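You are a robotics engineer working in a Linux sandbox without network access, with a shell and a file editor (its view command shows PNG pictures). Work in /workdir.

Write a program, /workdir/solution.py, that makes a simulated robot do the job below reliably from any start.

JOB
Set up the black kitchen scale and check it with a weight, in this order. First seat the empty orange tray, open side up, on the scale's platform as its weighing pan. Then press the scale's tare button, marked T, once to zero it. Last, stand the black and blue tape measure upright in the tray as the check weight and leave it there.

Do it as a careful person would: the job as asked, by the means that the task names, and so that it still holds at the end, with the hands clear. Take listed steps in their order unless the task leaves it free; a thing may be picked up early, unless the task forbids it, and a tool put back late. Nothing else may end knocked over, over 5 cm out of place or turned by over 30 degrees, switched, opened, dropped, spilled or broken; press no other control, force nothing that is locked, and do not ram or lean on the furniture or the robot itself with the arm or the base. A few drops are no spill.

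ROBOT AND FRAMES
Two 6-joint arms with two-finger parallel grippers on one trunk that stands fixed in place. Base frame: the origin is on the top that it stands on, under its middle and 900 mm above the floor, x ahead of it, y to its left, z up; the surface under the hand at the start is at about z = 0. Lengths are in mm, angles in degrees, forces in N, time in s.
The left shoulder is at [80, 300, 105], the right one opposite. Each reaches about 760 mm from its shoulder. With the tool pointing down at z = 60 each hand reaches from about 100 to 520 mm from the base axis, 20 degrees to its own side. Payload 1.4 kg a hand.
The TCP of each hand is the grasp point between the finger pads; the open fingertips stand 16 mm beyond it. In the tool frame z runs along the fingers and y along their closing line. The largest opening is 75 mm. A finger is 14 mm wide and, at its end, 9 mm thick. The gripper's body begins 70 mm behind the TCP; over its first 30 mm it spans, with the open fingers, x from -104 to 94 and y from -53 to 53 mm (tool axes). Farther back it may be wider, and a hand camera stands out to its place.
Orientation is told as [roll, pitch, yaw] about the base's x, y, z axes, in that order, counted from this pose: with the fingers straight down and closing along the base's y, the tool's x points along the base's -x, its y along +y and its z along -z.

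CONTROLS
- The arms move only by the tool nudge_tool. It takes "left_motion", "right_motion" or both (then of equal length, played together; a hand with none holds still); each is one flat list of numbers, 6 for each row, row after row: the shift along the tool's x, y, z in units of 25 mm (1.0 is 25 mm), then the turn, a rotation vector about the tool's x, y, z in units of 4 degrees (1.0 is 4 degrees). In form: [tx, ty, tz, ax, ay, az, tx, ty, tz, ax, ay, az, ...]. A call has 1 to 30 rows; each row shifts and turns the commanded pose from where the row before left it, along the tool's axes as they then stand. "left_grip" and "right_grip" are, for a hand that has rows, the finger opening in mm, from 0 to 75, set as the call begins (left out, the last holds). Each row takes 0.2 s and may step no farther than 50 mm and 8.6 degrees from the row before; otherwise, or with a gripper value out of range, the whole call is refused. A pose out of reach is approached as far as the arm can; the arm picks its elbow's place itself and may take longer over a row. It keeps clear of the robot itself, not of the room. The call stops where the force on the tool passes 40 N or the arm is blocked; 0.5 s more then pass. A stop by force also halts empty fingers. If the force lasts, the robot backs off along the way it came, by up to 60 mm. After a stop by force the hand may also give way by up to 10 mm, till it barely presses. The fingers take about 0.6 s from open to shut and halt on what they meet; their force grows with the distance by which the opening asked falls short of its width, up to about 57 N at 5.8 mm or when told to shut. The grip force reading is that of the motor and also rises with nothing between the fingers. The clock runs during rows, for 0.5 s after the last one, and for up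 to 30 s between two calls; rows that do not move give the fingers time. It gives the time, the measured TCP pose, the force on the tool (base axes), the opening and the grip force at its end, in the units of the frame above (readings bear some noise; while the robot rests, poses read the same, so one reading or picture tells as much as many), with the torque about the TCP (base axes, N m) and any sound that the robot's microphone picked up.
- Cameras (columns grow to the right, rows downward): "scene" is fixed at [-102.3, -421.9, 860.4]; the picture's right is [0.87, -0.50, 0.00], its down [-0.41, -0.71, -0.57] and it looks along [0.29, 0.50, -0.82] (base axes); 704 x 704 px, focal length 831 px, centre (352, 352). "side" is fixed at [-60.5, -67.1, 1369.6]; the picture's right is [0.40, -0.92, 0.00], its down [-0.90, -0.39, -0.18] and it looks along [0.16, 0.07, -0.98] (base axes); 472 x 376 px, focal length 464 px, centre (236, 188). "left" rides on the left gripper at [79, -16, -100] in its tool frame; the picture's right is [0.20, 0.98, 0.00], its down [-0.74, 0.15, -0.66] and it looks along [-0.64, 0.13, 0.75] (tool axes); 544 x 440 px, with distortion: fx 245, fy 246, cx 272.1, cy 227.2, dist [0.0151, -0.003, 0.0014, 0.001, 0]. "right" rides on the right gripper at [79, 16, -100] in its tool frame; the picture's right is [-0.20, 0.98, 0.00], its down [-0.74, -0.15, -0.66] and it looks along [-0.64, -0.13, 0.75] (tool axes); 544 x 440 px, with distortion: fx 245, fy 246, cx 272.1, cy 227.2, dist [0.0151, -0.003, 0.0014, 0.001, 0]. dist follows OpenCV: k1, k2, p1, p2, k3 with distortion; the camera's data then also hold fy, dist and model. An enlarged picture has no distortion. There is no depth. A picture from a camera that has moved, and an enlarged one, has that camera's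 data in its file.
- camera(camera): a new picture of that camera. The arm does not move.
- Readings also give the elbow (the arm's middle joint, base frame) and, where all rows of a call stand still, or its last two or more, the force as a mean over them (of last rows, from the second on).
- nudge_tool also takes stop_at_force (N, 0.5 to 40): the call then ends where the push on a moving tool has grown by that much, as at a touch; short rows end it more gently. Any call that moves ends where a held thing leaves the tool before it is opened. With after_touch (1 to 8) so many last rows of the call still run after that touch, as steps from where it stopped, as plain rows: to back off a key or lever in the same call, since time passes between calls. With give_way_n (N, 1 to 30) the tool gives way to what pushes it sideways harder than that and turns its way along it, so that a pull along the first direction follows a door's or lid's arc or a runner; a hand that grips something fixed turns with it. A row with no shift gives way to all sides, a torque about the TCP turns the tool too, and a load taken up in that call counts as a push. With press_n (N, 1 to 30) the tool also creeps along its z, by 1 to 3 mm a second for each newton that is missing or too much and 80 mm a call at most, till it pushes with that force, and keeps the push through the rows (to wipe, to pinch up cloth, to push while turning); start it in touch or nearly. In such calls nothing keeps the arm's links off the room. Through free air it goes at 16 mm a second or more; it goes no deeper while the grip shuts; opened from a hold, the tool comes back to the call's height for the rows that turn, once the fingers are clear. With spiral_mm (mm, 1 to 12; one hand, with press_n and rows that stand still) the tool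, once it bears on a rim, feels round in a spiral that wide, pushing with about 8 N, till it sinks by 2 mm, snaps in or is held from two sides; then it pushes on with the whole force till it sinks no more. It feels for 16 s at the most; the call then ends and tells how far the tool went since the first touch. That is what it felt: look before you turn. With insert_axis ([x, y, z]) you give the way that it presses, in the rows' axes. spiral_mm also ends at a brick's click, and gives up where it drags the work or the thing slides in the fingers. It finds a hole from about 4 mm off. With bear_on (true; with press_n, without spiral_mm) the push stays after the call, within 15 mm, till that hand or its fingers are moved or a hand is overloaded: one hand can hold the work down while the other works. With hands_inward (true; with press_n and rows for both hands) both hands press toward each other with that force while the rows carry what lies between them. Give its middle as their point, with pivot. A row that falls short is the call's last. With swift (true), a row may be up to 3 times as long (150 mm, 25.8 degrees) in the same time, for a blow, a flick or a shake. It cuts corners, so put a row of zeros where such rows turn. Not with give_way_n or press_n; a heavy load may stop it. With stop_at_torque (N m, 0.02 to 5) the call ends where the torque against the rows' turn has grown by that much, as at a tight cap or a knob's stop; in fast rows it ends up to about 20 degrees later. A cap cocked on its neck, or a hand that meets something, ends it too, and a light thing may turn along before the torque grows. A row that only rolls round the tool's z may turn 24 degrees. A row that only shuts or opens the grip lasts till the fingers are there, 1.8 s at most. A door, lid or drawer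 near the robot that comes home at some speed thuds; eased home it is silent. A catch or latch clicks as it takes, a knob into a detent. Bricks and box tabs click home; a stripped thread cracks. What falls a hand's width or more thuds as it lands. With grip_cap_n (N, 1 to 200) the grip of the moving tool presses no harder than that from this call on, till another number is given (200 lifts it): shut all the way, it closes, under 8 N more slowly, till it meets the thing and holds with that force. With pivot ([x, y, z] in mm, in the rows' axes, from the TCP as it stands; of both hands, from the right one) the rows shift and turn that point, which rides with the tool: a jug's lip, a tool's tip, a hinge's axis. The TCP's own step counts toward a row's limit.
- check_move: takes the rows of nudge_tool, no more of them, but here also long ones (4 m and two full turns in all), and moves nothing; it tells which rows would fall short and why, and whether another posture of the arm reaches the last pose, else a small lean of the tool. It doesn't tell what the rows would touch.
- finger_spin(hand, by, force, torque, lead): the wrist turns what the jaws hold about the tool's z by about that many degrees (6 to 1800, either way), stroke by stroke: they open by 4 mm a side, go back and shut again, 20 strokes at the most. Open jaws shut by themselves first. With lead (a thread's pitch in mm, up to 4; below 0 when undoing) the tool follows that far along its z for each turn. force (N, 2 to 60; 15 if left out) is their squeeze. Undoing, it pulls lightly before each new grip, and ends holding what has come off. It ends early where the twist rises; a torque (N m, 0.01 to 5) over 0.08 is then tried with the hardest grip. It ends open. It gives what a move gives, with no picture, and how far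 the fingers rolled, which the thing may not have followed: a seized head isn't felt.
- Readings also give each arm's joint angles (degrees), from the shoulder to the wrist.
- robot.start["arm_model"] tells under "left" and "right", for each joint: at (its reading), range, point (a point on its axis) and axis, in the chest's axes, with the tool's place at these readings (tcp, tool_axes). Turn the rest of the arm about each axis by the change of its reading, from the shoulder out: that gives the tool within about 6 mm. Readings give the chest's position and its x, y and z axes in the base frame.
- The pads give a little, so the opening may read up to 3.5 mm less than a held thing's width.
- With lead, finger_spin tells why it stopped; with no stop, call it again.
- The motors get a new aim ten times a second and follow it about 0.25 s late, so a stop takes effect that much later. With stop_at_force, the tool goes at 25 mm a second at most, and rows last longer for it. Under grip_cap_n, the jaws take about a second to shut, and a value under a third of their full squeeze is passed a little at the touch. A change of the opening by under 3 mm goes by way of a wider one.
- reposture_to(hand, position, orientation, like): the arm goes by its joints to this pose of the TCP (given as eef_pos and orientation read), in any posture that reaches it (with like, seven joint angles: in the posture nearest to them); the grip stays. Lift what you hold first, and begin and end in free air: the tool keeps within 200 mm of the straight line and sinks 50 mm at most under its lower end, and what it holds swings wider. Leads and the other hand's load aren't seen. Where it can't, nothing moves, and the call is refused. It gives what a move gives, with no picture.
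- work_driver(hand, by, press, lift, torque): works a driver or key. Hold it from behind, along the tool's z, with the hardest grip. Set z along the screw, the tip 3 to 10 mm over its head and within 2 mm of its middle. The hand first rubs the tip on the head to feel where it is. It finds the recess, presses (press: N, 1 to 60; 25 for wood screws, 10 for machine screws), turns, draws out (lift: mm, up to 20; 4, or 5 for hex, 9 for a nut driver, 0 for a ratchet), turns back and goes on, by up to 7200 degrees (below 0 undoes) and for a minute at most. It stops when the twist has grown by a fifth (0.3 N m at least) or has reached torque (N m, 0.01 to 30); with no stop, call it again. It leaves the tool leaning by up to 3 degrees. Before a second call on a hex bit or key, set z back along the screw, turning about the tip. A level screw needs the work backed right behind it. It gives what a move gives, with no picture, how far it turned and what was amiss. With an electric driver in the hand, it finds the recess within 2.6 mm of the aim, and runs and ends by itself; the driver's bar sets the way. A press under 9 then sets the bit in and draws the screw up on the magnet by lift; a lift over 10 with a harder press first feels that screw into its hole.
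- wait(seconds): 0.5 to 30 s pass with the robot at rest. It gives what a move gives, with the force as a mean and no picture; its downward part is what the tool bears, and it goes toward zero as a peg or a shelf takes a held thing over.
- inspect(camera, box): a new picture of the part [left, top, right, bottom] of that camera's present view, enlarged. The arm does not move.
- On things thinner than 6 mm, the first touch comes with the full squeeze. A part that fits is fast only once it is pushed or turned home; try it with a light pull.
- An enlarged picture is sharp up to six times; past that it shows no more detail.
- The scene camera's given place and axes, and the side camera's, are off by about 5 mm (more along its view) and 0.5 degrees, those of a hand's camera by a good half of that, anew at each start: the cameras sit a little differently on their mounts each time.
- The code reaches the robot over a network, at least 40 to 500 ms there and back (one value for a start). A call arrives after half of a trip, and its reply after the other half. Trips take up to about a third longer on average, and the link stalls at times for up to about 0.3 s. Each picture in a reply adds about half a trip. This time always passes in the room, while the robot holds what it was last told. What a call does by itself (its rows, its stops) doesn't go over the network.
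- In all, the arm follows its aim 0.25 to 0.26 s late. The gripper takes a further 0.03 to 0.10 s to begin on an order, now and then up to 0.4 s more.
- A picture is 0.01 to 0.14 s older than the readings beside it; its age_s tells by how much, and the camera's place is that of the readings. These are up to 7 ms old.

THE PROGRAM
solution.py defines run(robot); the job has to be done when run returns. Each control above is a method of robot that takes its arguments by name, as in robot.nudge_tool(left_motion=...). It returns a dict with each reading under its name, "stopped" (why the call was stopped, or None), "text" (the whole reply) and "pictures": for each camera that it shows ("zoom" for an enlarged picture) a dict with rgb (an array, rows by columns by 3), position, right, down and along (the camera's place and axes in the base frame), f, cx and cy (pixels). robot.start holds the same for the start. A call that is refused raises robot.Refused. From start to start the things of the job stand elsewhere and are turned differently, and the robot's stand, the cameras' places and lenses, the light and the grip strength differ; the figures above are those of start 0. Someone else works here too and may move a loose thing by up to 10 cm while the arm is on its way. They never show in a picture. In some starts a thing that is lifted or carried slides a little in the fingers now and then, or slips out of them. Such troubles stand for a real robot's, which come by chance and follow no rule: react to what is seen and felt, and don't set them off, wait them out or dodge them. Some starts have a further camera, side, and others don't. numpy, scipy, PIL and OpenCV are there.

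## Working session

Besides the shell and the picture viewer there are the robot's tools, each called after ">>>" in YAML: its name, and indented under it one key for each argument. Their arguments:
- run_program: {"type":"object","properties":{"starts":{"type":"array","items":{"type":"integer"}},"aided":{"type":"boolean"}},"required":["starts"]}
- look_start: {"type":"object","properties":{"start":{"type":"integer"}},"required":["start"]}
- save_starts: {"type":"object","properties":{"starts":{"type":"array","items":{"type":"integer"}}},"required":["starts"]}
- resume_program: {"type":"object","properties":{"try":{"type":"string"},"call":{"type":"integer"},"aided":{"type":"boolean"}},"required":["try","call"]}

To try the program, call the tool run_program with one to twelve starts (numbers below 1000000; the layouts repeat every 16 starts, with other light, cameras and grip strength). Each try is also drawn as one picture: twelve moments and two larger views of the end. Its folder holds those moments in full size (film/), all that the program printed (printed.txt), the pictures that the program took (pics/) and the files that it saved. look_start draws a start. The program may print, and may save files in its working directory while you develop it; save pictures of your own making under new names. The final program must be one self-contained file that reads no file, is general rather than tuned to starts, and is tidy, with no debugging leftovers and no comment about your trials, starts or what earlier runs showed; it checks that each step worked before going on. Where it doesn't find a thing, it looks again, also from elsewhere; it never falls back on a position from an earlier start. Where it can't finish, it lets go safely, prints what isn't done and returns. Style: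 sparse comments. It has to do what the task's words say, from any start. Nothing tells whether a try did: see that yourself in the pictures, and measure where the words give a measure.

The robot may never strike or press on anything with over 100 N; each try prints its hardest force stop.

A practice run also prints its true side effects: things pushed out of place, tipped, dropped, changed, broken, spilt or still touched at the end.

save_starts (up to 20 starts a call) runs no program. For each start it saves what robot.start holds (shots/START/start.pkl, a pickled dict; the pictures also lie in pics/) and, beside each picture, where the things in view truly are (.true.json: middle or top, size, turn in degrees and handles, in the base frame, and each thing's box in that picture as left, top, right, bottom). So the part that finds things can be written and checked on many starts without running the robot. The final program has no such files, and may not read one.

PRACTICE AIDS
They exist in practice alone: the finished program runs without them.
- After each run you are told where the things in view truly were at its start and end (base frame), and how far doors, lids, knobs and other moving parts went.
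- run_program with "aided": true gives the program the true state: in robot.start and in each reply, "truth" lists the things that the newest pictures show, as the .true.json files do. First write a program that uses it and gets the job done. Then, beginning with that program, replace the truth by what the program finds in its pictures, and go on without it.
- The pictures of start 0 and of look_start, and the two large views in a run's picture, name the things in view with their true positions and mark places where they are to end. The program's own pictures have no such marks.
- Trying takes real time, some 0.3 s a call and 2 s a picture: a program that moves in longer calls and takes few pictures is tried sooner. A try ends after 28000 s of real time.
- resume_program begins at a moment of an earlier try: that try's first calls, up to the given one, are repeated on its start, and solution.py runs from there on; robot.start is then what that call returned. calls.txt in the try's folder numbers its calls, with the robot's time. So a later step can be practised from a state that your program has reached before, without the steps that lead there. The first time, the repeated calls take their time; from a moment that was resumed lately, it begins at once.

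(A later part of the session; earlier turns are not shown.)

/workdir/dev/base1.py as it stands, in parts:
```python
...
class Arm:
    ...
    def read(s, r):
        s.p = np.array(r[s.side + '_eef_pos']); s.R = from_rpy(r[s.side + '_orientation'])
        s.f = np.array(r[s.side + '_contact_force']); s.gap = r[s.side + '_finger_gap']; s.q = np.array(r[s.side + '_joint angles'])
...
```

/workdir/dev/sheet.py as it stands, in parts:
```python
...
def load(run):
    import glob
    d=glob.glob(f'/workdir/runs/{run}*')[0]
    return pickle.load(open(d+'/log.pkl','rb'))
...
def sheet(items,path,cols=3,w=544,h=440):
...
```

```bash
cd /workdir/dev && ls -la && cat p1_geom.py
```

```text
total 19676
drwxr-xr-x 2 agent agent     4096 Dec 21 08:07 .
drwxr-xr-x 8 agent agent     4096 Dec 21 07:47 ..
-rw-r--r-- 1 agent agent     2487 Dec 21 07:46 base0.py
-rw-r--r-- 1 agent agent     4346 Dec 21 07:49 base1.py
-rw-r--r-- 1 agent agent      341 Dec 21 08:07 build.py
-rw-r--r-- 1 agent agent     1795 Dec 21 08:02 col.py
-rw-r--r-- 1 agent agent      941 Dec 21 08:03 fitq.py
-rw-r--r-- 1 agent agent      628 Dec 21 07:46 kin.py
-rw-r--r-- 1 agent agent  2841411 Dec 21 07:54 map0.png
-rw-r--r-- 1 agent agent  2821242 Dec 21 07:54 map18.png
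-rw-r--r-- 1 agent agent     1277 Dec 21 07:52 mosaic.py
-rw-r--r-- 1 agent agent     6033 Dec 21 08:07 p1_geom.py
-rw-r--r-- 1 agent agent    14205 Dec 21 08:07 p2_vision.py
-rw-r--r-- 1 agent agent     1415 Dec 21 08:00 rectp.py
-rw-r--r-- 1 agent agent     1009 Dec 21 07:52 sheet.py
-rw-r--r-- 1 agent agent    20239 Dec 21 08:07 sol.py
-rw-r--r-- 1 agent agent      996 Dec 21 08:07 t_scene.py
-rw-r--r-- 1 agent agent 14369584 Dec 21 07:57 true_004.pkl
-rw-r--r-- 1 agent agent     3703 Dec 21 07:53 truepose.py
-rw-r--r-- 1 agent agent     1496 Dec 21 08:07 vis.py
"""Seat the tray on the kitchen scale, tare it, and stand the tape measure in the tray.

Lengths are in mm and angles in degrees; a pose is a 4x4 matrix in the base frame.
"""
import itertools
import math
from collections import namedtuple

import cv2
import numpy as np
from scipy import ndimage
from scipy.spatial.transform import Rotation

# ---------------------------------------------------------------- geometry


def turn(axis, angle):
    i, j = {'x': (1, 2), 'y': (2, 0), 'z': (0, 1)}[axis]
    c, s = math.cos(math.radians(angle)), math.sin(math.radians(angle))
    T = np.eye(4)
    T[i, i], T[i, j], T[j, i], T[j, j] = c, -s, s, c
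    return T


def shift(x=0.0, y=0.0, z=0.0):
    T = np.eye(4)
    T[:3, 3] = x, y, z
    return T


def twist(rotvec):
    T = np.eye(4)
    T[:3, :3] = cv2.Rodrigues(np.radians(np.asarray(rotvec, float)))[0]
    return T


def inv(T):
    out = np.eye(4)
    out[:3, :3] = T[:3, :3].T
    out[:3, 3] = -T[:3, :3].T @ T[:3, 3]
    return out


def carry(T, points):
    return np.asarray(points, float) @ T[:3, :3].T + T[:3, 3]


def place(T):
    return T[:3, 3]


def heading(T):
    return math.degrees(math.atan2(T[1, 0], T[0, 0]))


def lean(T):
    return math.degrees(math.acos(np.clip(T[2, 2], -1, 1)))


def rotvec(A, B):
    return Rotation.from_matrix(A[:3, :3].T @ B[:3, :3]).as_rotvec(degrees=True)


def apart(A, B):
    return np.linalg.norm(place(A) - place(B)), np.linalg.norm(rotvec(A, B))


def blend(A, B, s):
    T = A @ twist(rotvec(A, B) * s)
    T[:3, 3] = place(A) + (place(B) - place(A)) * s
    return T


def block(xs, ys, zs):
    return np.array(list(itertools.product(xs, ys, zs)), float)


def slab(length, width, radius, zs):
    """Corner points of a rounded rectangle at the heights zs."""
    return np.array([(sx * (length / 2 - radius + radius * math.cos(a)), sy * (width / 2 - radius + radius * math.sin(a)), z)
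                     for sx in (-1, 1) for sy in (-1, 1) for a in np.linspace(0, math.pi / 2, 6) for z in zs])


def wheel(x, z, radius, ys):
    return np.array([(x + radius * math.cos(a), y, z + radius * math.sin(a))
                     for a in np.arange(0, 2 * math.pi, math.pi / 12) for y in ys])


def strut(a, b, spacing=14.0):
    return np.linspace(a, b, 2 + int(math.dist(a, b) / spacing))


# ---------------------------------------------------------------- the robot

DOWN = np.diag([-1.0, 1.0, -1.0, 1.0])
SIDES = {'left': 1, 'right': -1}
UPPER_ARM, FOREARM, WRIST = 264.0, (245.0, 0.0, 60.0), 74.0
TOOL = shift(44.0, 0.0, 166.3)
JOINT_LOW = np.array([-148.0, -88.0, 2.0, -88.0, -88.0, -118.0])
JOINT_HIGH = np.array([148.0, 118.0, 175.0, 88.0, 88.0, 118.0])
FINGERTIP = 16.0


def pointing(yaw, tilt):
    """Tool turned by yaw, its fingers swung forward by tilt from straight down."""
    return turn('z', yaw) @ turn('y', -tilt) @ DOWN


def foot(side):
    return np.array([60.0, 300.0 * SIDES[side], 0.0])


def links(side, q):
    """Frames of the shoulder, elbow, wrist pitch joint, wrist centre and tool."""
    shoulder = shift(*foot(side)) @ turn('z', q[0]) @ shift(20, 0, 105) @ turn('y', q[1])
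    elbow = shoulder @ shift(z=UPPER_ARM) @ turn('y', q[2] - 90)
    pitch = elbow @ shift(*FOREARM) @ turn('y', q[3] - 90)
    wrist = pitch @ shift(z=-WRIST)
    return shoulder, elbow, pitch, wrist, wrist @ turn('x', q[4]) @ turn('z', q[5]) @ DOWN @ TOOL


def forward(side, q):
    return links(side, q)[-1]


def inverse(side, T, stretch=508.0):
    """Joint angles for a tool pose, or None if the wrist would be farther out than stretch."""
    x, y, z = place(T @ inv(TOOL)) - foot(side)
    azimuth = math.degrees(math.atan2(y, x))
    R = turn('z', -azimuth) @ T @ DOWN
    pitch = math.atan2(R[0, 2], R[2, 2])
    r, h = math.hypot(x, y) - 20 + WRIST * math.sin(pitch), z - 105 + WRIST * math.cos(pitch)
    d, fore = math.hypot(r, h), math.hypot(*FOREARM)
    if not 60 < d < stretch:
        return None
    lift = math.atan2(r, h) - math.acos((UPPER_ARM ** 2 + d * d - fore ** 2) / (2 * UPPER_ARM * d))
    bend = math.pi + math.atan2(FOREARM[2], FOREARM[0]) - math.acos((UPPER_ARM ** 2 + fore ** 2 - d * d) / (2 * UPPER_ARM * fore))
    rest = lift, bend, pitch + math.pi - lift - bend, -math.asin(np.clip(R[1, 2], -1, 1)), math.atan2(R[1, 0], R[1, 1])
    return np.array([azimuth, *np.degrees(rest)])


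# A piece is the convex hull of its points, grown by its radius.
Piece = namedtuple('Piece', 'points radius')


def finger_pieces(gap):
    pieces = []
    for s in (-1, 1):
        inner, tip, root = s * gap / 2, s * (gap / 2 + 6), s * (gap / 2 + 24)
        edges = [((7, tip, 16), (7, root, -62)), ((-7, tip, 16), (-55, root, -52)),
                 ((7, inner, 16), (7, inner, -62)), ((-7, inner, 16), (-52, inner, -40))]
        pieces.append(Piece(np.vstack([strut(a, b) for a, b in edges]), 0.0))
    return pieces


def palm_pieces(side, gap):
    s = -SIDES[side]
    return [Piece(block((-104, -78, -52), (s * (gap / 2 - 20), s * (gap / 2 + 24)), (-54, -72)), 0.0),
            Piece(block((-96, -72, -48, -24, 2), (-50, -25, 0, 25, 50), (-70, -95)), 0.0),
            Piece(strut((-44, 0, -115), (-44, 0, -180)), 31.0)]


def camera_pieces(side):
    y = -16 * SIDES[side]
    return [Piece(np.array([[82.0, y, -103.0]]), 19.0), Piece(strut((70, y, -108), (0, y, -128)), 8.0)]


def link_pieces(side, q):
    shoulder, elbow, pitch, wrist, _ = links(side, q)
    return [Piece(strut(foot(side) + (0, 0, 30), place(shoulder), 30), 46.0),
            Piece(strut(place(shoulder), place(elbow), 30), 40.0),
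            Piece(carry(elbow, strut((0, 0, 0), (40, 0, 55), 30)), 50.0),
            Piece(carry(elbow, strut((40, 0, 60), FOREARM, 30)), 38.0),
            Piece(np.vstack([strut(place(pitch), place(wrist), 30), carry(wrist, strut((30, 0, 0), (70, 0, 0), 30))]), 40.0)]


def moved(T, pieces):
    return [Piece(carry(T, p.points), p.radius) for p in pieces]


MAST_FOOT = [(51.0, 40.0), (44.0, 56.0), (34.0, 96.0)]
MAST_POLE = Piece(strut((3, 0, 95), (-170, 0, 600), 15), 21.0)
```

```bash
cd /workdir/dev && cat p2_vision.py && cat build.py vis.py t_scene.py sheet.py base1.py
```

```text
# ---------------------------------------------------------------- the things

# A part is convex and of one colour; facing is None for a main body, else the way its face looks.
Part = namedtuple('Part', 'points colour facing weight')
Model = namedtuple('Model', 'name parts stances middle radius symmetry grain')

TRAY_LENGTH, TRAY_WIDTH, TRAY_HEIGHT, TRAY_WALL = 150.0, 110.0, 30.0, 3.0
TRAY = Model('tray', [Part(slab(TRAY_LENGTH, TRAY_WIDTH, 10, (1, TRAY_HEIGHT)), 'orange', None, 1.0)],
             [np.eye(4)], np.array([0, 0, 15.0]), 93.0, 180, 3.0)

SCALE_TOP = 18.0
PLATFORM = np.array([18.0, 0.0, SCALE_TOP])
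BUTTON = np.array([-86.0, -55.0, 21.0])
DISPLAY = block((-98.2, -73.8), (-30.2, 30.2), (SCALE_TOP,))
SCALE = Model('scale', [Part(slab(220, 170, 18, (12, SCALE_TOP)), 'dark', None, 1.0), Part(DISPLAY, 'pale', (0, 0, 1), 0.6)],
              [np.eye(4)], np.array([0, 0, SCALE_TOP]), 139.0, 360, 3.0)

TAPE_PROFILE = [(32, 0), (35, 3), (35, 27), (33, 39), (30, 47.5), (25, 55), (18.5, 60), (11, 63.2), (3, 64.6)]
TAPE_CASE = np.array([(s * x, y, z) for x, z in TAPE_PROFILE for s in (-1, 1) for y in (-15.5, 15.5)], float)
TAPE_LOCK = carry(shift(20.5, 0, 59) @ turn('y', 42), slab(18, 16, 6, (0, 4.5)))
TAPE = Model('tape measure',
             [Part(TAPE_CASE, 'dark', None, 1.0), Part(TAPE_LOCK, 'blue', (0.67, 0, 0.74), 0.4),
              Part(wheel(-1, 31, 27, (-15.5, -18.5)), 'blue', (0, -1, 0), 0.3),
              Part(wheel(-1, 31, 27, (15.5, 18.5)), 'blue', (0, 1, 0), 0.3),
              Part(block((-21, 19), (-18.5,), (18, 43)), None, (0, -1, 0), 0.0),
              Part(block((-12, 10), (18.5, 20), (7, 54)), None, (0, 1, 0), 0.0)],
             [np.eye(4), shift(0, 32, 18.5) @ turn('x', 90), shift(0, -32, 20) @ turn('x', -90)],
             np.array([0, 0, 32.0]), 50.0, 360, 1.5)


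# ---------------------------------------------------------------- pictures

WOOD = np.array([0.13, -0.30, 5.1])


def ramp(x, low, high):
    return np.clip((x - low) / (high - low), 0, 1)


def hull(uv):
    return cv2.convexHull(uv.astype(np.float32), returnPoints=False).ravel()


def fill(image, uv, value, grow=0.0):
    outline = np.round(np.clip(uv[hull(uv)] - 0.5, -3e4, 3e4) * 8).astype(np.int32)
    cv2.fillConvexPoly(image, outline, value, cv2.LINE_8, 3)
    if grow >= 0.5:
        cv2.polylines(image, [np.vstack([outline, outline[:1]])], False, value, min(int(2 * grow + 1), 500), cv2.LINE_8, 3)


def wood_tone(tone, start):
    """Log colour of the bench top, against which all colours are judged."""
    pixels = tone[::3, ::3].reshape(-1, 3)
    pixels = pixels[(pixels[:, 2] > start[2] - 0.7) & (pixels[:, 0] - pixels[:, 1] > 0.6 * (start[0] - start[1]))]
    for window in (0.16, 0.1, 0.07):
        near = pixels[(np.abs(pixels[:, :2] - start[:2]) < window).all(1)]
        if len(near) < tone.size / 27 * 0.04:
            break
        start = np.median(near, 0)
    return start


class View:
    """An undistorted picture with its camera, its colour maps and what the robot hides in it."""

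    def __init__(self, picture, tone=WOOD):
        self.f, self.centre = picture['f'], np.array([picture['cx'], picture['cy']])
        self.pose = np.eye(4)
        self.pose[:3] = np.stack([picture[k] for k in ('right', 'down', 'along', 'position')], 1)
        self.pose[:3, :3] = Rotation.from_matrix(self.pose[:3, :3]).as_matrix()
        rgb = np.ascontiguousarray(picture['rgb'])
        self.size = np.array(rgb.shape[1::-1])
        self.depth = np.full(rgb.shape[:2], 1e5, np.float32)
        if 'dist' in picture:
            ideal = np.array([[self.f, 0, self.centre[0] - 0.5], [0, self.f, self.centre[1] - 0.5], [0, 0, 1]])
            real = ideal.copy()
            real[1, 1] = picture.get('fy', self.f)
            lens = real, np.asarray(picture['dist'], float), None, ideal
            self.depth[cv2.undistort(np.full(rgb.shape[:2], 255, np.uint8), *lens) < 255] = 0
            rgb = cv2.undistort(rgb, *lens)
        self.rgb = rgb
        r, g, b = np.moveaxis(np.log(cv2.GaussianBlur(rgb.astype(np.float32), (0, 0), 0.7) + 2), 2, 0)
        logs = np.stack([r - g, b - g, g], 2)
        self.tone = wood_tone(logs, tone)
        red, blue, light = np.moveaxis(logs - self.tone.astype(np.float32), 2, 0)
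        dark = ramp(2.5 * np.minimum(blue, 0.6) - light, 0.65, 1.15) * ramp(red, 0.3, 0.15)
        self.maps = {
            'orange': ramp(red - blue, 0.25, 0.5) * ramp(red, 0.08, 0.2) * ramp(blue, 0.1, 0.0),
            'dark': dark,
            'blue': ramp(blue - red, 0.6, 0.95) * ramp(red, -0.1, -0.2) * ramp(light, -1.5, -1.2),
            'pale': ramp(light, -0.75, -0.3) * ramp(blue - red, 0.15, 0.3) * ramp(blue, 0.5, 0.4),
            'purple': ramp(blue, 0.6, 0.8) * ramp(red, 0.05, 0.15)}

    def project(self, points, pose=None):
        local = carry(inv(self.pose if pose is None else pose), points)
        depth = np.maximum(local[..., 2], 5.0)
        return self.centre + self.f * local[..., :2] / depth[..., None], depth

    def hide(self, pieces, margin):
        for points, radius in pieces:
            uv, depth = self.project(points)
            ahead = depth > radius + 20
            if ahead.any():
                cover = np.zeros(self.depth.shape, np.uint8)
                fill(cover, uv[ahead], 1, (radius + margin) * self.f / np.median(depth[ahead]))
                self.depth[cover > 0] = np.minimum(self.depth[cover > 0], np.median(depth[ahead]))

    def sample(self, image, uv):
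        uv = (uv - 0.5).astype(np.float32)
        return cv2.remap(image, uv[..., 0], uv[..., 1], cv2.INTER_LINEAR)

    def visible(self, uv, depth):
        uv = (uv - 0.5).astype(np.float32)
        return (cv2.remap(self.depth, uv[..., 0], uv[..., 1], cv2.INTER_NEAREST) > depth) & (depth > 5)

    def overhead(self, corner, cells, grain, height):
        """Colour maps and visibility, resampled on a level grid whose columns run along x."""
        x, y = np.meshgrid(*(corner[k] + (np.arange(cells[k]) + 0.5) * grain for k in (0, 1)))
        uv, depth = self.project(np.stack([x, y, np.full_like(x, height)], -1))
        seen = self.visible(uv, depth).astype(np.float32)
        return {name: self.sample(image, uv) * seen for name, image in self.maps.items()}, seen


def front_to_back(model, pose, eye):
    toward = carry(inv(pose), eye)
    def layer(part):
        return 0 if part.facing is None else np.sign(np.dot(part.facing, toward - part.points.mean(0)))
    return sorted((p for p in model.parts if p.colour or layer(p) > 0), key=lambda p: (-layer(p), p.colour is not None))


def stencil(model, pose, eye, half):
    """How the thing should look on the level grid through its middle: (colour, sign, weight, mask) terms."""
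    middle = carry(pose, model.middle)
    labels = np.zeros((2 * half, 2 * half), np.uint8)
    parts = front_to_back(model, pose, eye)[::-1]
    for index, part in enumerate(parts, 1):
        rays = carry(pose, part.points) - eye
        flat = eye[:2] + rays[:, :2] * ((middle[2] - eye[2]) / np.minimum(rays[:, 2:], -5))
        fill(labels, (flat - middle[:2]) / model.grain + half, index)
    halo = cv2.dilate(labels, np.ones((9, 9), np.uint8)).astype(bool) & (labels == 0)
    terms = [(model.parts[0].colour, -1, 1.0, halo)]
    for index, part in enumerate(parts, 1):
        mask = labels == index
        if part.colour:
            terms.append((part.colour, 1, part.weight * min(mask.sum() / 60, 1), mask))
        if part.facing is None and len(parts) > 1:
            terms.append((model.parts[1].colour, -1, 0.5, mask))
    return terms


def match(view, model, spot, floor, reach, stances, yaws=None):
    """Best (score, pose) of the thing standing on the height floor within reach of spot."""
    eye, best = place(view.pose), (-1.0, None)
    for stance in stances:
        middle = carry(stance, model.middle) + (spot[0], spot[1], floor)
        ray = middle - eye
        slant = min(np.linalg.norm(ray) / max(-ray[2], 1), 4)
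        half, slack = int((model.radius + 35 * slant) / model.grain), int(reach / model.grain)
        maps, seen = view.overhead(middle[:2] - (half + slack) * model.grain, (2 * (half + slack),) * 2, model.grain, middle[2])
        for yaw in np.arange(0, model.symmetry, 10) if yaws is None else yaws:
            pose = shift(spot[0], spot[1], floor) @ turn('z', yaw) @ stance
            total, weights = 0.0, 0.0
            for colour, sign, weight, mask in stencil(model, pose, eye, half):
                if weight > 0 and mask.any():
                    mask = mask.astype(np.float32) / mask.sum()
                    share = cv2.matchTemplate(seen, mask, cv2.TM_CCORR)
                    total += sign * weight * (2 * cv2.matchTemplate(maps[colour], mask, cv2.TM_CCORR) - share) / np.maximum(share, 0.4)
                    weights += weight
            row, col = np.unravel_index(np.argmax(total), total.shape)
            if total[row, col] / weights > best[0]:
                best = total[row, col] / weights, shift((col - slack) * model.grain, (row - slack) * model.grain) @ pose
    return best


def likely_spots(view, model, count=4):
    """Places on the bench where the colours of the thing gather."""
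    grain, corner = 4.0, np.array([-160.0, -880.0])
    maps, seen = view.overhead(corner, (230, 440), grain, model.middle[2])
    def mean(name, width):
        size = (int(width / grain),) * 2
        return cv2.blur(maps[name], size) / np.maximum(cv2.blur(seen, size), 0.4)
    colour = model.parts[0].colour
    score = mean(colour, model.radius) - 0.6 * mean(colour, 2.6 * model.radius)
    if model is TAPE:
        score *= ramp(mean('blue', 70), 0.005, 0.04) * ramp(mean('blue', 60), 0.7, 0.5)
    rows, cols = np.nonzero((score == ndimage.maximum_filter(score, int(model.radius / grain))) & (score > 0.12))
    order = np.argsort(-score[rows, cols])[:count]
    return corner + (np.stack([cols[order], rows[order]], 1) + 0.5) * grain


def edges(view, model, pose, camera, search):
    """Points of the thing's outlines, their normals in the picture, the edges found along these, and their clearness."""
    found, nearer = [], []
    for part in front_to_back(model, pose, place(camera)):
        uv, depth = view.project(carry(pose, part.points), camera)
        ring = hull(uv)
        outline, solid = uv[ring], part.points[ring]
        steps = np.roll(outline, -1, 0) - outline
        lengths = np.linalg.norm(steps, axis=1) + 1e-9
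        if part.colour:
            pixel = view.f / np.median(depth)
            marks = np.linspace(0, lengths.sum(), int(np.clip(lengths.sum() / pixel / (1.3 * model.grain), 8, 200)), endpoint=False)
            k = np.searchsorted(np.cumsum(lengths), marks, 'right')
            t = (marks - np.cumsum(lengths)[k] + lengths[k]) / lengths[k]
            near, far = depth[ring][k], np.roll(depth[ring], -1)[k]
            points = solid[k] + (t * near / (t * near + (1 - t) * far))[:, None] * (np.roll(solid, -1, 0) - solid)[k]
            at, depth = view.project(carry(pose, points), camera)
            normals = steps[k][:, ::-1] * (1, -1) / lengths[k][:, None]
            normals *= np.sign(((at - outline.mean(0)) * normals).sum(1))[:, None]
            free = np.array([all(cv2.pointPolygonTest(o, tuple(p), True) < -pixel for o in nearer) for p in at])
            step = np.maximum(0.5 * view.f / depth, 0.5)
            span = max(int(search * pixel / np.median(step)), 3)
            line = at[:, None] + np.arange(-span - 4, span + 5)[None, :, None] * (step[:, None] * normals)[:, None]
            seen = view.visible(line, depth[:, None] + 10)
            drop = ndimage.correlate1d(view.sample(view.maps[part.colour], line), np.array([1, 2, 2, 3, 0, -3, -2, -2, -1]) / 8, 1)
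            drop = (drop * ndimage.minimum_filter1d(seen, 9, 1))[:, 4:-4]
            offsets = np.arange(-span, span + 1)
            peak = np.argmax(drop * (1 - 0.3 * (offsets / span) ** 2), 1)
            around = np.clip(drop - 0.6 * drop[np.arange(len(at)), peak][:, None], 0, None) * (np.abs(offsets - offsets[peak][:, None]) <= 3)
            offset = (around * offsets).sum(1) / np.maximum(around.sum(1), 1e-6)
            clear = ramp(drop[np.arange(len(at)), peak], 0.2, 0.5)
            keep = free & (seen[:, span:span + 9].all(1) | (clear > 0))
            found.append([a[keep] for a in (points, normals, at + (offset * step)[:, None] * normals, clear)])
        nearer.append(outline.astype(np.float32))
    return [np.concatenate(a) for a in zip(*found)]


Fit = namedtuple('Fit', 'pose x cov support length')


def fit(view, model, poses, cov, searches=(12, 8, 5, 3, 2)):
    """Fit outlines to edges. poses(x) gives the poses of the thing and the camera; x has mean zero and covariance cov."""
    x, prior = np.zeros(len(cov)), np.linalg.inv(cov)
    hessian, support, length = prior, 0.0, 0.0
    for search in np.repeat(searches, 2):
        points, normals, targets, clear = edges(view, model, *poses(x), search)
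        if len(points) < 8:
            return Fit(poses(x)[0], x, cov, 0.0, 0.0)
        def misses(x):
            pose, camera = poses(x)
            uv, depth = view.project(carry(pose, points), camera)
            return ((uv - targets) * normals).sum(1) * depth / view.f
        miss = misses(x)
        slopes = np.stack([(misses(x + 0.01 * e) - miss) / 0.01 for e in np.eye(len(x))], 1)
        weight = clear / (1 + (miss / (0.5 * search)) ** 2) / 2.5 ** 2
        hessian = prior + slopes.T @ (weight[:, None] * slopes)
        x = x - np.linalg.solve(hessian, prior @ x + slopes.T @ (weight * miss))
        good = clear * (np.abs(misses(x)) < 2.0)
        support, length = good.mean(), good.sum() * 1.3 * model.grain
    return Fit(poses(x)[0], x, np.linalg.inv(hessian), support, length)


def displaced(model, pose, x):
    """The pose shifted by x[:3] and turned about its middle by x[3:], along the base's axes."""
    middle = carry(pose, model.middle)
    return shift(*(middle + x[:3])) @ twist(x[3:6]) @ shift(*-middle) @ pose


def fit_fixed(view, model, pose, sway=0.3):
    return fit(view, model, lambda x: (displaced(model, pose, x), view.pose), np.diag([20, 20, 0.3, sway, sway, 20]) ** 2)
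import sys
parts=['p1_geom.py','p2_vision.py','p3_motion.py','p4_job.py']
import os
src='\n'.join(open('/workdir/dev/'+p).read() for p in parts if os.path.exists('/workdir/dev/'+p))
open('/workdir/dev/sol.py','w').write(src)
for extra in sys.argv[1:]: src+='\n'+open('/workdir/dev/'+extra).read()
open('/workdir/solution.py','w').write(src)
import pickle,json,glob,sys,time
from sol import *
import sheet as S
np.set_printoptions(precision=1,suppress=True,linewidth=200)
def q_of(r,side):
    a=r[side+'_joint angles']; s=SIDES[side]
    return np.array([-s*a[0],a[1],a[3],a[4],s*(a[5]-90),s*a[6]])
def robot_pieces(r,own=None):
    out=[MAST_POLE]+[Piece(slab(2*a,2*a,a,(0,h)),0) for a,h in MAST_FOOT]
    for side in SIDES:
        q=q_of(r,side); T=forward(side,q); g=r[side+'_finger_gap']
        out+=moved(T,finger_pieces(g)+palm_pieces(side,g)+([] if own==side else camera_pieces(side)))+link_pieces(side,q)
    return out
def draw(view,items,cam=None,mask=True):
    im=view.rgb[:,:,::-1].copy()
    if mask:
        cs,_=cv2.findContours((view.depth<1e4).astype(np.uint8),cv2.RETR_LIST,cv2.CHAIN_APPROX_NONE); cv2.drawContours(im,cs,-1,(255,0,255),1)
    for model,pose in items:
        for p in model.parts:
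            uv,_=view.project(carry(pose,p.points),cam); cv2.polylines(im,[np.round((uv[hull(uv)]-.5)*8).astype(np.int32)],True,(0,255,0) if p.facing is None else (0,255,255),1,cv2.LINE_AA,3)
    return im
def truth(things):
    T={o['name']:o for o in things}; out={}
    if 'printed tray' in T: o=T['printed tray']; out['tray']=shift(*o['centre'])@turn('z',o['yaw'])@shift(z=-15)
    if 'tape measure' in T: o=T['tape measure']; out['tape measure']=shift(*o['centre'])@turn('z',o['yaw'])@shift(z=-33)
    if 'kitchen scale pan' in T: o=T['kitchen scale pan']; out['scale']=shift(*(o['top']-PLATFORM))
    return out
from vis import *
cam=sys.argv[1]; ims=[]
for i in range(int(sys.argv[2]),int(sys.argv[3])):
    s=pickle.load(open(f'../shots/{i}/start.pkl','rb')); tr=truth(json.load(open(f'../shots/{i}/pics/000_side.true.json'))['things'])
    t0=time.time(); v=View(s['pictures'][cam]); v.hide(robot_pieces(s),4); items=[]; line=f'{i:2d}'
    for m in (SCALE,TRAY,TAPE):
        c=sorted([match(v,m,sp,0,m.radius*.4,m.stances[:1]) for sp in likely_spots(v,m)],key=lambda a:-a[0])
        if not c: line+=' | none'; continue
        f=fit_fixed(v,m,c[0][1]); items.append((m,f.pose))
        dy=(heading(f.pose)-heading(tr[m.name])+m.symmetry/2)%m.symmetry-m.symmetry/2
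        line+=f" | {c[0][0]:.2f} ({c[1][0] if len(c)>1 else 0:.2f}) sup {f.support:.2f} len {f.length:3.0f} d {place(f.pose)[0]-place(tr[m.name])[0]:4.0f} {place(f.pose)[1]-place(tr[m.name])[1]:4.0f} {dy:5.1f}"
    print(line,f'{time.time()-t0:.1f}s'); ims.append((str(i),draw(v,items)))
pickle.dump(ims,open('/workdir/tmp/ims.pkl','wb'))
import sys,pickle,cv2,numpy as np,re
def load(run):
    import glob
    d=glob.glob(f'/workdir/runs/{run}*')[0]
    return pickle.load(open(d+'/log.pkl','rb'))
def pics(run,pat='.*'):
    out=[]
    for t,r in load(run):
        for c,p in r.get('pictures',{}).items():
            if re.fullmatch(pat,t): out.append((t,p))
    return out
def sheet(items,path,cols=3,w=544,h=440):
    ims=[]
    for t,p in items:
        im=(p['rgb'][:,:,::-1] if isinstance(p,dict) else p).copy()
        s=min(w/im.shape[1],h/im.shape[0]); im=cv2.resize(im,None,fx=s,fy=s,interpolation=cv2.INTER_AREA)
        c=np.zeros((h,w,3),np.uint8); c[:im.shape[0],:im.shape[1]]=im[:h,:w]
        cv2.putText(c,t,(5,20),0,.6,(0,0,255),2); ims.append(c)
    while len(ims)%cols: ims.append(np.zeros((h,w,3),np.uint8))
    cv2.imwrite(path,np.vstack([np.hstack(ims[i:i+cols]) for i in range(0,len(ims),cols)]))
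if __name__=='__main__':
    sheet(pics(sys.argv[1],sys.argv[2]),'/workdir/tmp/'+sys.argv[3]+'.png',*map(int,sys.argv[4:]))
import pickle
import numpy as np
import cv2
from scipy.spatial.transform import Rotation as Rot
np.set_printoptions(precision=1, suppress=True, linewidth=200)
DOWN = np.diag([-1.0, 1.0, -1.0])
def rx(d): return Rot.from_euler('x', d, degrees=True).as_matrix()
def ry(d): return Rot.from_euler('y', d, degrees=True).as_matrix()
def rz(d): return Rot.from_euler('z', d, degrees=True).as_matrix()
def from_rpy(rpy): return Rot.from_euler('xyz', rpy, degrees=True).as_matrix() @ DOWN
def to_rpy(R): return Rot.from_matrix(R @ DOWN).as_euler('xyz', degrees=True)
def aim(yaw, tilt=0, roll=0): return rz(yaw) @ ry(-tilt) @ rx(roll) @ DOWN
FORE = np.hypot(245, 60); BEND = np.degrees(np.arctan2(60, 245))
def ik(side, p, R):
    sg = 1 if side == 'left' else -1
    w = p - R @ [44, 0, 166.3] - [60, 300 * sg, 105]
    az = np.degrees(np.arctan2(w[1], w[0]))
    pitch, a5, a6 = Rot.from_matrix(rz(-az) @ R @ DOWN).as_euler('YXZ', degrees=True)
    r = np.hypot(w[0], w[1]) - 20 + 74 * np.sin(np.radians(pitch)); h = w[2] + 74 * np.cos(np.radians(pitch))
    d = np.hypot(r, h)
    if not 40 < d < 515: return None
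    inner = np.degrees(np.arccos((264**2 + FORE**2 - d*d) / (2*264*FORE)))
    q2 = np.degrees(np.arctan2(r, h) - np.arccos((264**2 + d*d - FORE**2) / (2*264*d)))
    q3 = 180 + BEND - inner
    return np.array([az, q2, q3, pitch + 180 - q2 - q3, a5, a6])
def fk(side, q):
    sg = 1 if side == 'left' else -1
    A = rz(q[0]); pitch = q[1] + q[2] + q[3] - 180
    w = A @ ([20, 0, 0] + ry(q[1]) @ [0, 0, 264] + ry(q[1] + q[2] - 90) @ [245, 0, 60] + ry(pitch) @ [0, 0, -74]) + [60, 300 * sg, 105]
    R = A @ ry(pitch) @ rx(q[4]) @ rz(q[5]) @ DOWN
    return w + R @ [44, 0, 166.3], R
LOG = []
class Arm:
    def __init__(s, robot, side):
        s.robot, s.side = robot, side
        s.read(robot.start)
    def read(s, r):
        s.p = np.array(r[s.side + '_eef_pos']); s.R = from_rpy(r[s.side + '_orientation'])
        s.f = np.array(r[s.side + '_contact_force']); s.gap = r[s.side + '_finger_gap']; s.q = np.array(r[s.side + '_joint angles'])
    def rows(s, poses):
        out = []
        for (p0, R0), (p1, R1) in zip(poses, poses[1:]):
            out.append(list(R0.T @ (p1 - p0) / 25) + list(Rot.from_matrix(R0.T @ R1).as_rotvec(degrees=True) / 4))
        return out
    def send(s, rows, grip=None, tag='', **kw):
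        if grip is not None: kw[s.side + '_grip'] = grip
        r = s.robot.nudge_tool(**{s.side + '_motion': [float(v) for row in rows for v in row]}, **kw)
        s.read(r)
        print(tag, 't', r['time_s'], 'read', s.p, to_rpy(s.R), 'F', s.f, 'gap', s.gap, r[s.side + '_gripper_force'], r['stopped'], [v for k, v in r.items() if 'reach' in k or 'sound' in k or 'hear' in k])
        LOG.append((tag, r))
        return r
    def go(s, p, R, grip=None, tag='', step=30, joint=False, **kw):
        p = np.array(p, float)
        q1 = ik(s.side, p, R)
        if q1 is None or q1[3] > 87 or abs(q1[5]) > 117: print('UNREACHABLE', tag, q1); return
        rv = Rot.from_matrix(s.R.T @ R).as_rotvec(degrees=True)
        n = int(max(1, np.ceil(np.linalg.norm(p - s.p) / step), np.ceil(np.linalg.norm(rv) / 6)))
        if joint:
            q0 = ik(s.side, s.p, s.R); n = int(max(n, np.abs(q1 - q0).max() / 5))
            poses = [fk(s.side, q0 + (q1 - q0) * i / n) for i in range(n + 1)]
        else:
            poses = [(s.p + (p - s.p) * i / n, s.R @ Rot.from_rotvec(rv * i / n, degrees=True).as_matrix()) for i in range(n + 1)]
        rows = s.rows(poses)
        while rows:
            r = s.send(rows[:30], grip, tag, **kw); rows = rows[30:]
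        return r
def snap(robot, cam, tag, box=None):
    r = robot.camera(camera=cam) if box is None else robot.inspect(camera=cam, box=[int(b) for b in box])
    LOG.append((tag, r)); return r
def dump(): pickle.dump([(t, dict(r)) for t, r in LOG], open('log.pkl', 'wb'))
def proj(c, P):
    d = np.asarray(P, float) - c['position']
    z = d @ c['along']
    return np.stack([c['cx'] + c['f'] * (d @ c['right']) / z, c['cy'] + c['f'] * (d @ c['down']) / z], -1)
def zoom(robot, cam, tag, P, mm):
    c = robot.start['pictures'][cam]; u = proj(c, P); h = mm * c['f'] / ((np.array(P) - c['position']) @ c['along'])
    H, W = c['rgb'].shape[:2]
    return snap(robot, cam, tag, [max(0, u[0] - h), max(0, u[1] - h), min(W, u[0] + h), min(H, u[1] + h)])
```

```bash
cd /workdir/dev && python3 - <<'E'
s=open('p2_vision.py').read()
s=s.replace("mask = mask.astype(np.float32) / mask.sum()","mask = (mask / mask.sum()).astype(np.float32)")
open('p2_vision.py','w').write(s)
E
python3 build.py; python3 t_scene.py scene 0 32
```

```text
 0 | 0.80 (0.51) sup 0.81 len 672 d    1    6   0.3 | 0.93 (0.93) sup 1.00 len 488 d    2    7   0.7 | 0.67 (0.44) sup 0.79 len 250 d    1    4   1.1 7.1s
 1 | 0.86 (0.54) sup 0.88 len 485 d   10    0  -0.5 | 0.94 (0.82) sup 0.99 len 460 d   11    4  -0.6 | 0.78 (0.43) sup 1.00 len 417 d    8    4  -2.0 7.5s
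 2 | 0.77 (0.43) sup 0.84 len 707 d   -5   -4   0.6 | 0.92 (0.18) sup 1.00 len 503 d   -3   -7   0.3 | 0.73 (0.39) sup 0.79 len 284 d   -3   -8  -0.7 5.9s
 3 | 0.85 (0.61) sup 0.92 len 411 d    0    0   0.4 | 0.94 (0.17) sup 0.99 len 390 d    1   -1   0.4 | 0.76 (0.42) sup 0.96 len 406 d    1   -2   0.5 6.5s
 4 | 0.88 (0.44) sup 0.82 len 427 d  -17  -10  -0.3 | 0.90 (0.30) sup 0.68 len 312 d  -12   -5  -0.1 | 0.76 (0.75) sup 0.95 len 382 d  -10   -4  -1.8 6.8s
 5 | 0.88 (0.54) sup 0.97 len 603 d   -9   -7   0.6 | 0.91 (0.91) sup 0.83 len 406 d   -7   -4   0.1 | 0.72 (0.46) sup 0.84 len 319 d   -6   -5  -0.2 6.4s
 6 | 0.76 (0.58) sup 0.82 len 430 d    1   11   0.1 | 0.94 (0.87) sup 0.99 len 456 d    1   12  -0.0 | 0.75 (0.70) sup 0.84 len 329 d   -1   10   2.5 8.4s
 7 | 0.80 (0.80) sup 0.80 len 425 d    5  -14  -0.1 | 0.77 (0.50) sup 0.99 len 273 d    5  -13   0.3 | 0.65 (0.47) sup 0.82 len 283 d    4  -11   1.0 7.5s
 8 | 0.91 (0.54) sup 0.99 len 480 d    7    3  -0.3 | 0.93 (0.23) sup 0.98 len 488 d    7    6  -0.4 | 0.70 (0.29) sup 0.79 len 221 d    3    4  -1.0 6.5s
 9 | 0.86 (0.51) sup 0.92 len 624 d  -10    2  -0.2 | 0.93 (0.17) sup 1.00 len 499 d  -11    3  -0.7 | 0.77 (0.41) sup 0.93 len 313 d  -11    3   0.7 6.5s
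10 | 0.86 (0.41) sup 0.99 len 539 d    7   11  -0.1 | 0.94 (0.34) sup 0.88 len 435 d    4   12  -0.1 | 0.71 (0.30) sup 0.90 len 173 d    1    8  -0.3 4.9s
11 | 0.75 (0.45) sup 0.77 len 655 d   -0   -3   0.4 | 0.88 (0.19) sup 0.80 len 393 d    1   -3  -0.6 | 0.49 (0.19) sup 0.59 len  57 d  238  -47 106.2 4.7s
12 | 0.82 (0.45) sup 0.79 len 450 d   -1   -5   0.1 | 0.93 (0.19) sup 0.99 len 459 d   -0   -6  -0.5 | 0.70 (0.31) sup 0.77 len 241 d   -2   -5  -0.7 4.9s
13 | 0.79 (0.58) sup 0.81 len 676 d  -18    1   1.1 | 0.93 (0.56) sup 0.98 len 488 d  -18   -0   0.8 | 0.73 (0.20) sup 0.79 len 279 d  -15   -3   0.2 4.1s
14 | 0.79 (0.52) sup 0.76 len 489 d   -7  -18  -0.2 | 0.89 (0.47) sup 1.00 len 463 d   -4  -14  -0.1 | 0.73 (0.42) sup 0.92 len 295 d   -3  -14   0.1 3.5s
15 | 0.65 (0.46) sup 0.80 len 282 d    0   -2   0.6 | 0.91 (0.32) sup 0.94 len 363 d    0   -3   0.5 | 0.63 (0.37) sup 0.84 len 173 d    0   -5   3.4 5.3s
16 | 0.75 (0.56) sup 0.78 len 616 d   -5   15   0.5 | 0.93 (0.45) sup 1.00 len 484 d   -4   17   0.2 | 0.69 (0.40) sup 0.76 len 239 d   -4   12   0.7 4.2s
17 | 0.76 (0.41) sup 0.75 len 468 d  -13   -4   0.5 | 0.90 (0.19) sup 0.82 len 408 d   -9   -7  -0.3 | 0.45 (0.45) sup 0.14 len  20 d -222 -625 111.1 4.7s
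18 | 0.90 (0.54) sup 0.95 len 453 d    6   -1  -0.2 | 0.92 (0.40) sup 0.71 len 331 d    8    3  -0.3 | 0.50 (0.47) sup 0.87 len 328 d    7    1  -1.0 4.6s
19 | 0.83 (0.65) sup 0.73 len 317 d    2   12   0.6 | 0.83 (0.49) sup 0.73 len 197 d    1    1  -0.4 | 0.49 (0.40) sup 0.76 len 307 d    8    5   3.1 4.8s
20 | 0.89 (0.50) sup 0.98 len 464 d   -6  -14  -0.2 | 0.91 (0.27) sup 0.81 len 382 d   -4  -10  -0.5 | 0.79 (0.78) sup 0.97 len 385 d   -5  -10  -1.7 4.4s
21 | 0.84 (0.48) sup 0.91 len 584 d   -7   -6  -0.2 | 0.94 (0.19) sup 1.00 len 495 d   -7   -5  -0.5 | 0.68 (0.39) sup 0.77 len 146 d  -10   -6   1.5 4.4s
22 | 0.81 (0.54) sup 0.80 len 493 d  -13   -6  -0.0 | 0.91 (0.91) sup 0.99 len 463 d   -8   -0  -0.4 | 0.76 (0.36) sup 0.92 len 346 d   -8    1   1.5 4.7s
23 | 0.69 (0.64) sup 0.75 len 246 d -199 -383  -2.6 | 0.73 (0.55) sup 1.00 len 199 d   -1    2   0.2 | 0.75 (0.42) sup 0.96 len 362 d   -3    2  -0.1 4.3s
24 | 0.62 (0.55) sup 0.16 len  78 d  -46  265 147.2 | 0.94 (0.44) sup 0.97 len 250 d   -0  -18  -1.1 | 0.79 (0.34) sup 0.98 len 376 d   -1  -22  -0.0 4.9s
25 | 0.68 (0.54) sup 0.66 len 501 d   -1  -17  -0.6 | 0.73 (0.55) sup 0.91 len 305 d    1  -16  -0.6 | 0.66 (0.27) sup 0.74 len 285 d    2  -10  -4.4 4.6s
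26 | 0.85 (0.47) sup 0.91 len 513 d    7   -9   0.3 | 0.93 (0.19) sup 1.00 len 499 d    5   -9  -0.5 | 0.78 (0.41) sup 0.91 len 347 d    3  -14   1.6 4.4s
27 | 0.83 (0.58) sup 0.91 len 627 d  -23   -6   0.3 | 0.92 (0.17) sup 0.99 len 480 d  -18   -7  -0.7 | 0.42 (0.34) sup 0.35 len 128 d  198    2 -158.8 4.5s
28 | 0.83 (0.43) sup 0.84 len 599 d    1    0  -0.1 | 0.94 (0.19) sup 1.00 len 483 d    1    1  -0.6 | 0.73 (0.32) sup 0.79 len 255 d   -1    1  -0.6 4.7s
29 | 0.83 (0.63) sup 0.84 len 695 d    5   15  -0.0 | 0.94 (0.41) sup 1.00 len 491 d    4   17  -0.4 | 0.74 (0.43) sup 0.80 len 279 d    2   14  -0.2 4.1s
30 | 0.86 (0.53) sup 0.93 len 484 d    3    0  -0.1 | 0.90 (0.25) sup 1.00 len 460 d    5    3  -0.1 | 0.57 (0.41) sup 0.74 len 241 d    5    0  -1.4 4.7s
31 | 0.82 (0.56) sup 0.86 len 590 d    6    3  -0.1 | 0.94 (0.50) sup 1.00 len 476 d    6    6  -0.3 | 0.77 (0.42) sup 0.93 len 346 d    4    5   0.9 4.6s
```

```bash
cd /workdir/dev && python3 - <<'E'
import pickle,sheet as S
ims=pickle.load(open('/workdir/tmp/ims.pkl','rb'))
S.sheet([ims[i] for i in (11,17,23,24,27,19)],'/workdir/tmp/a.png',3,600,600)
E
```

```text
(no output)
```

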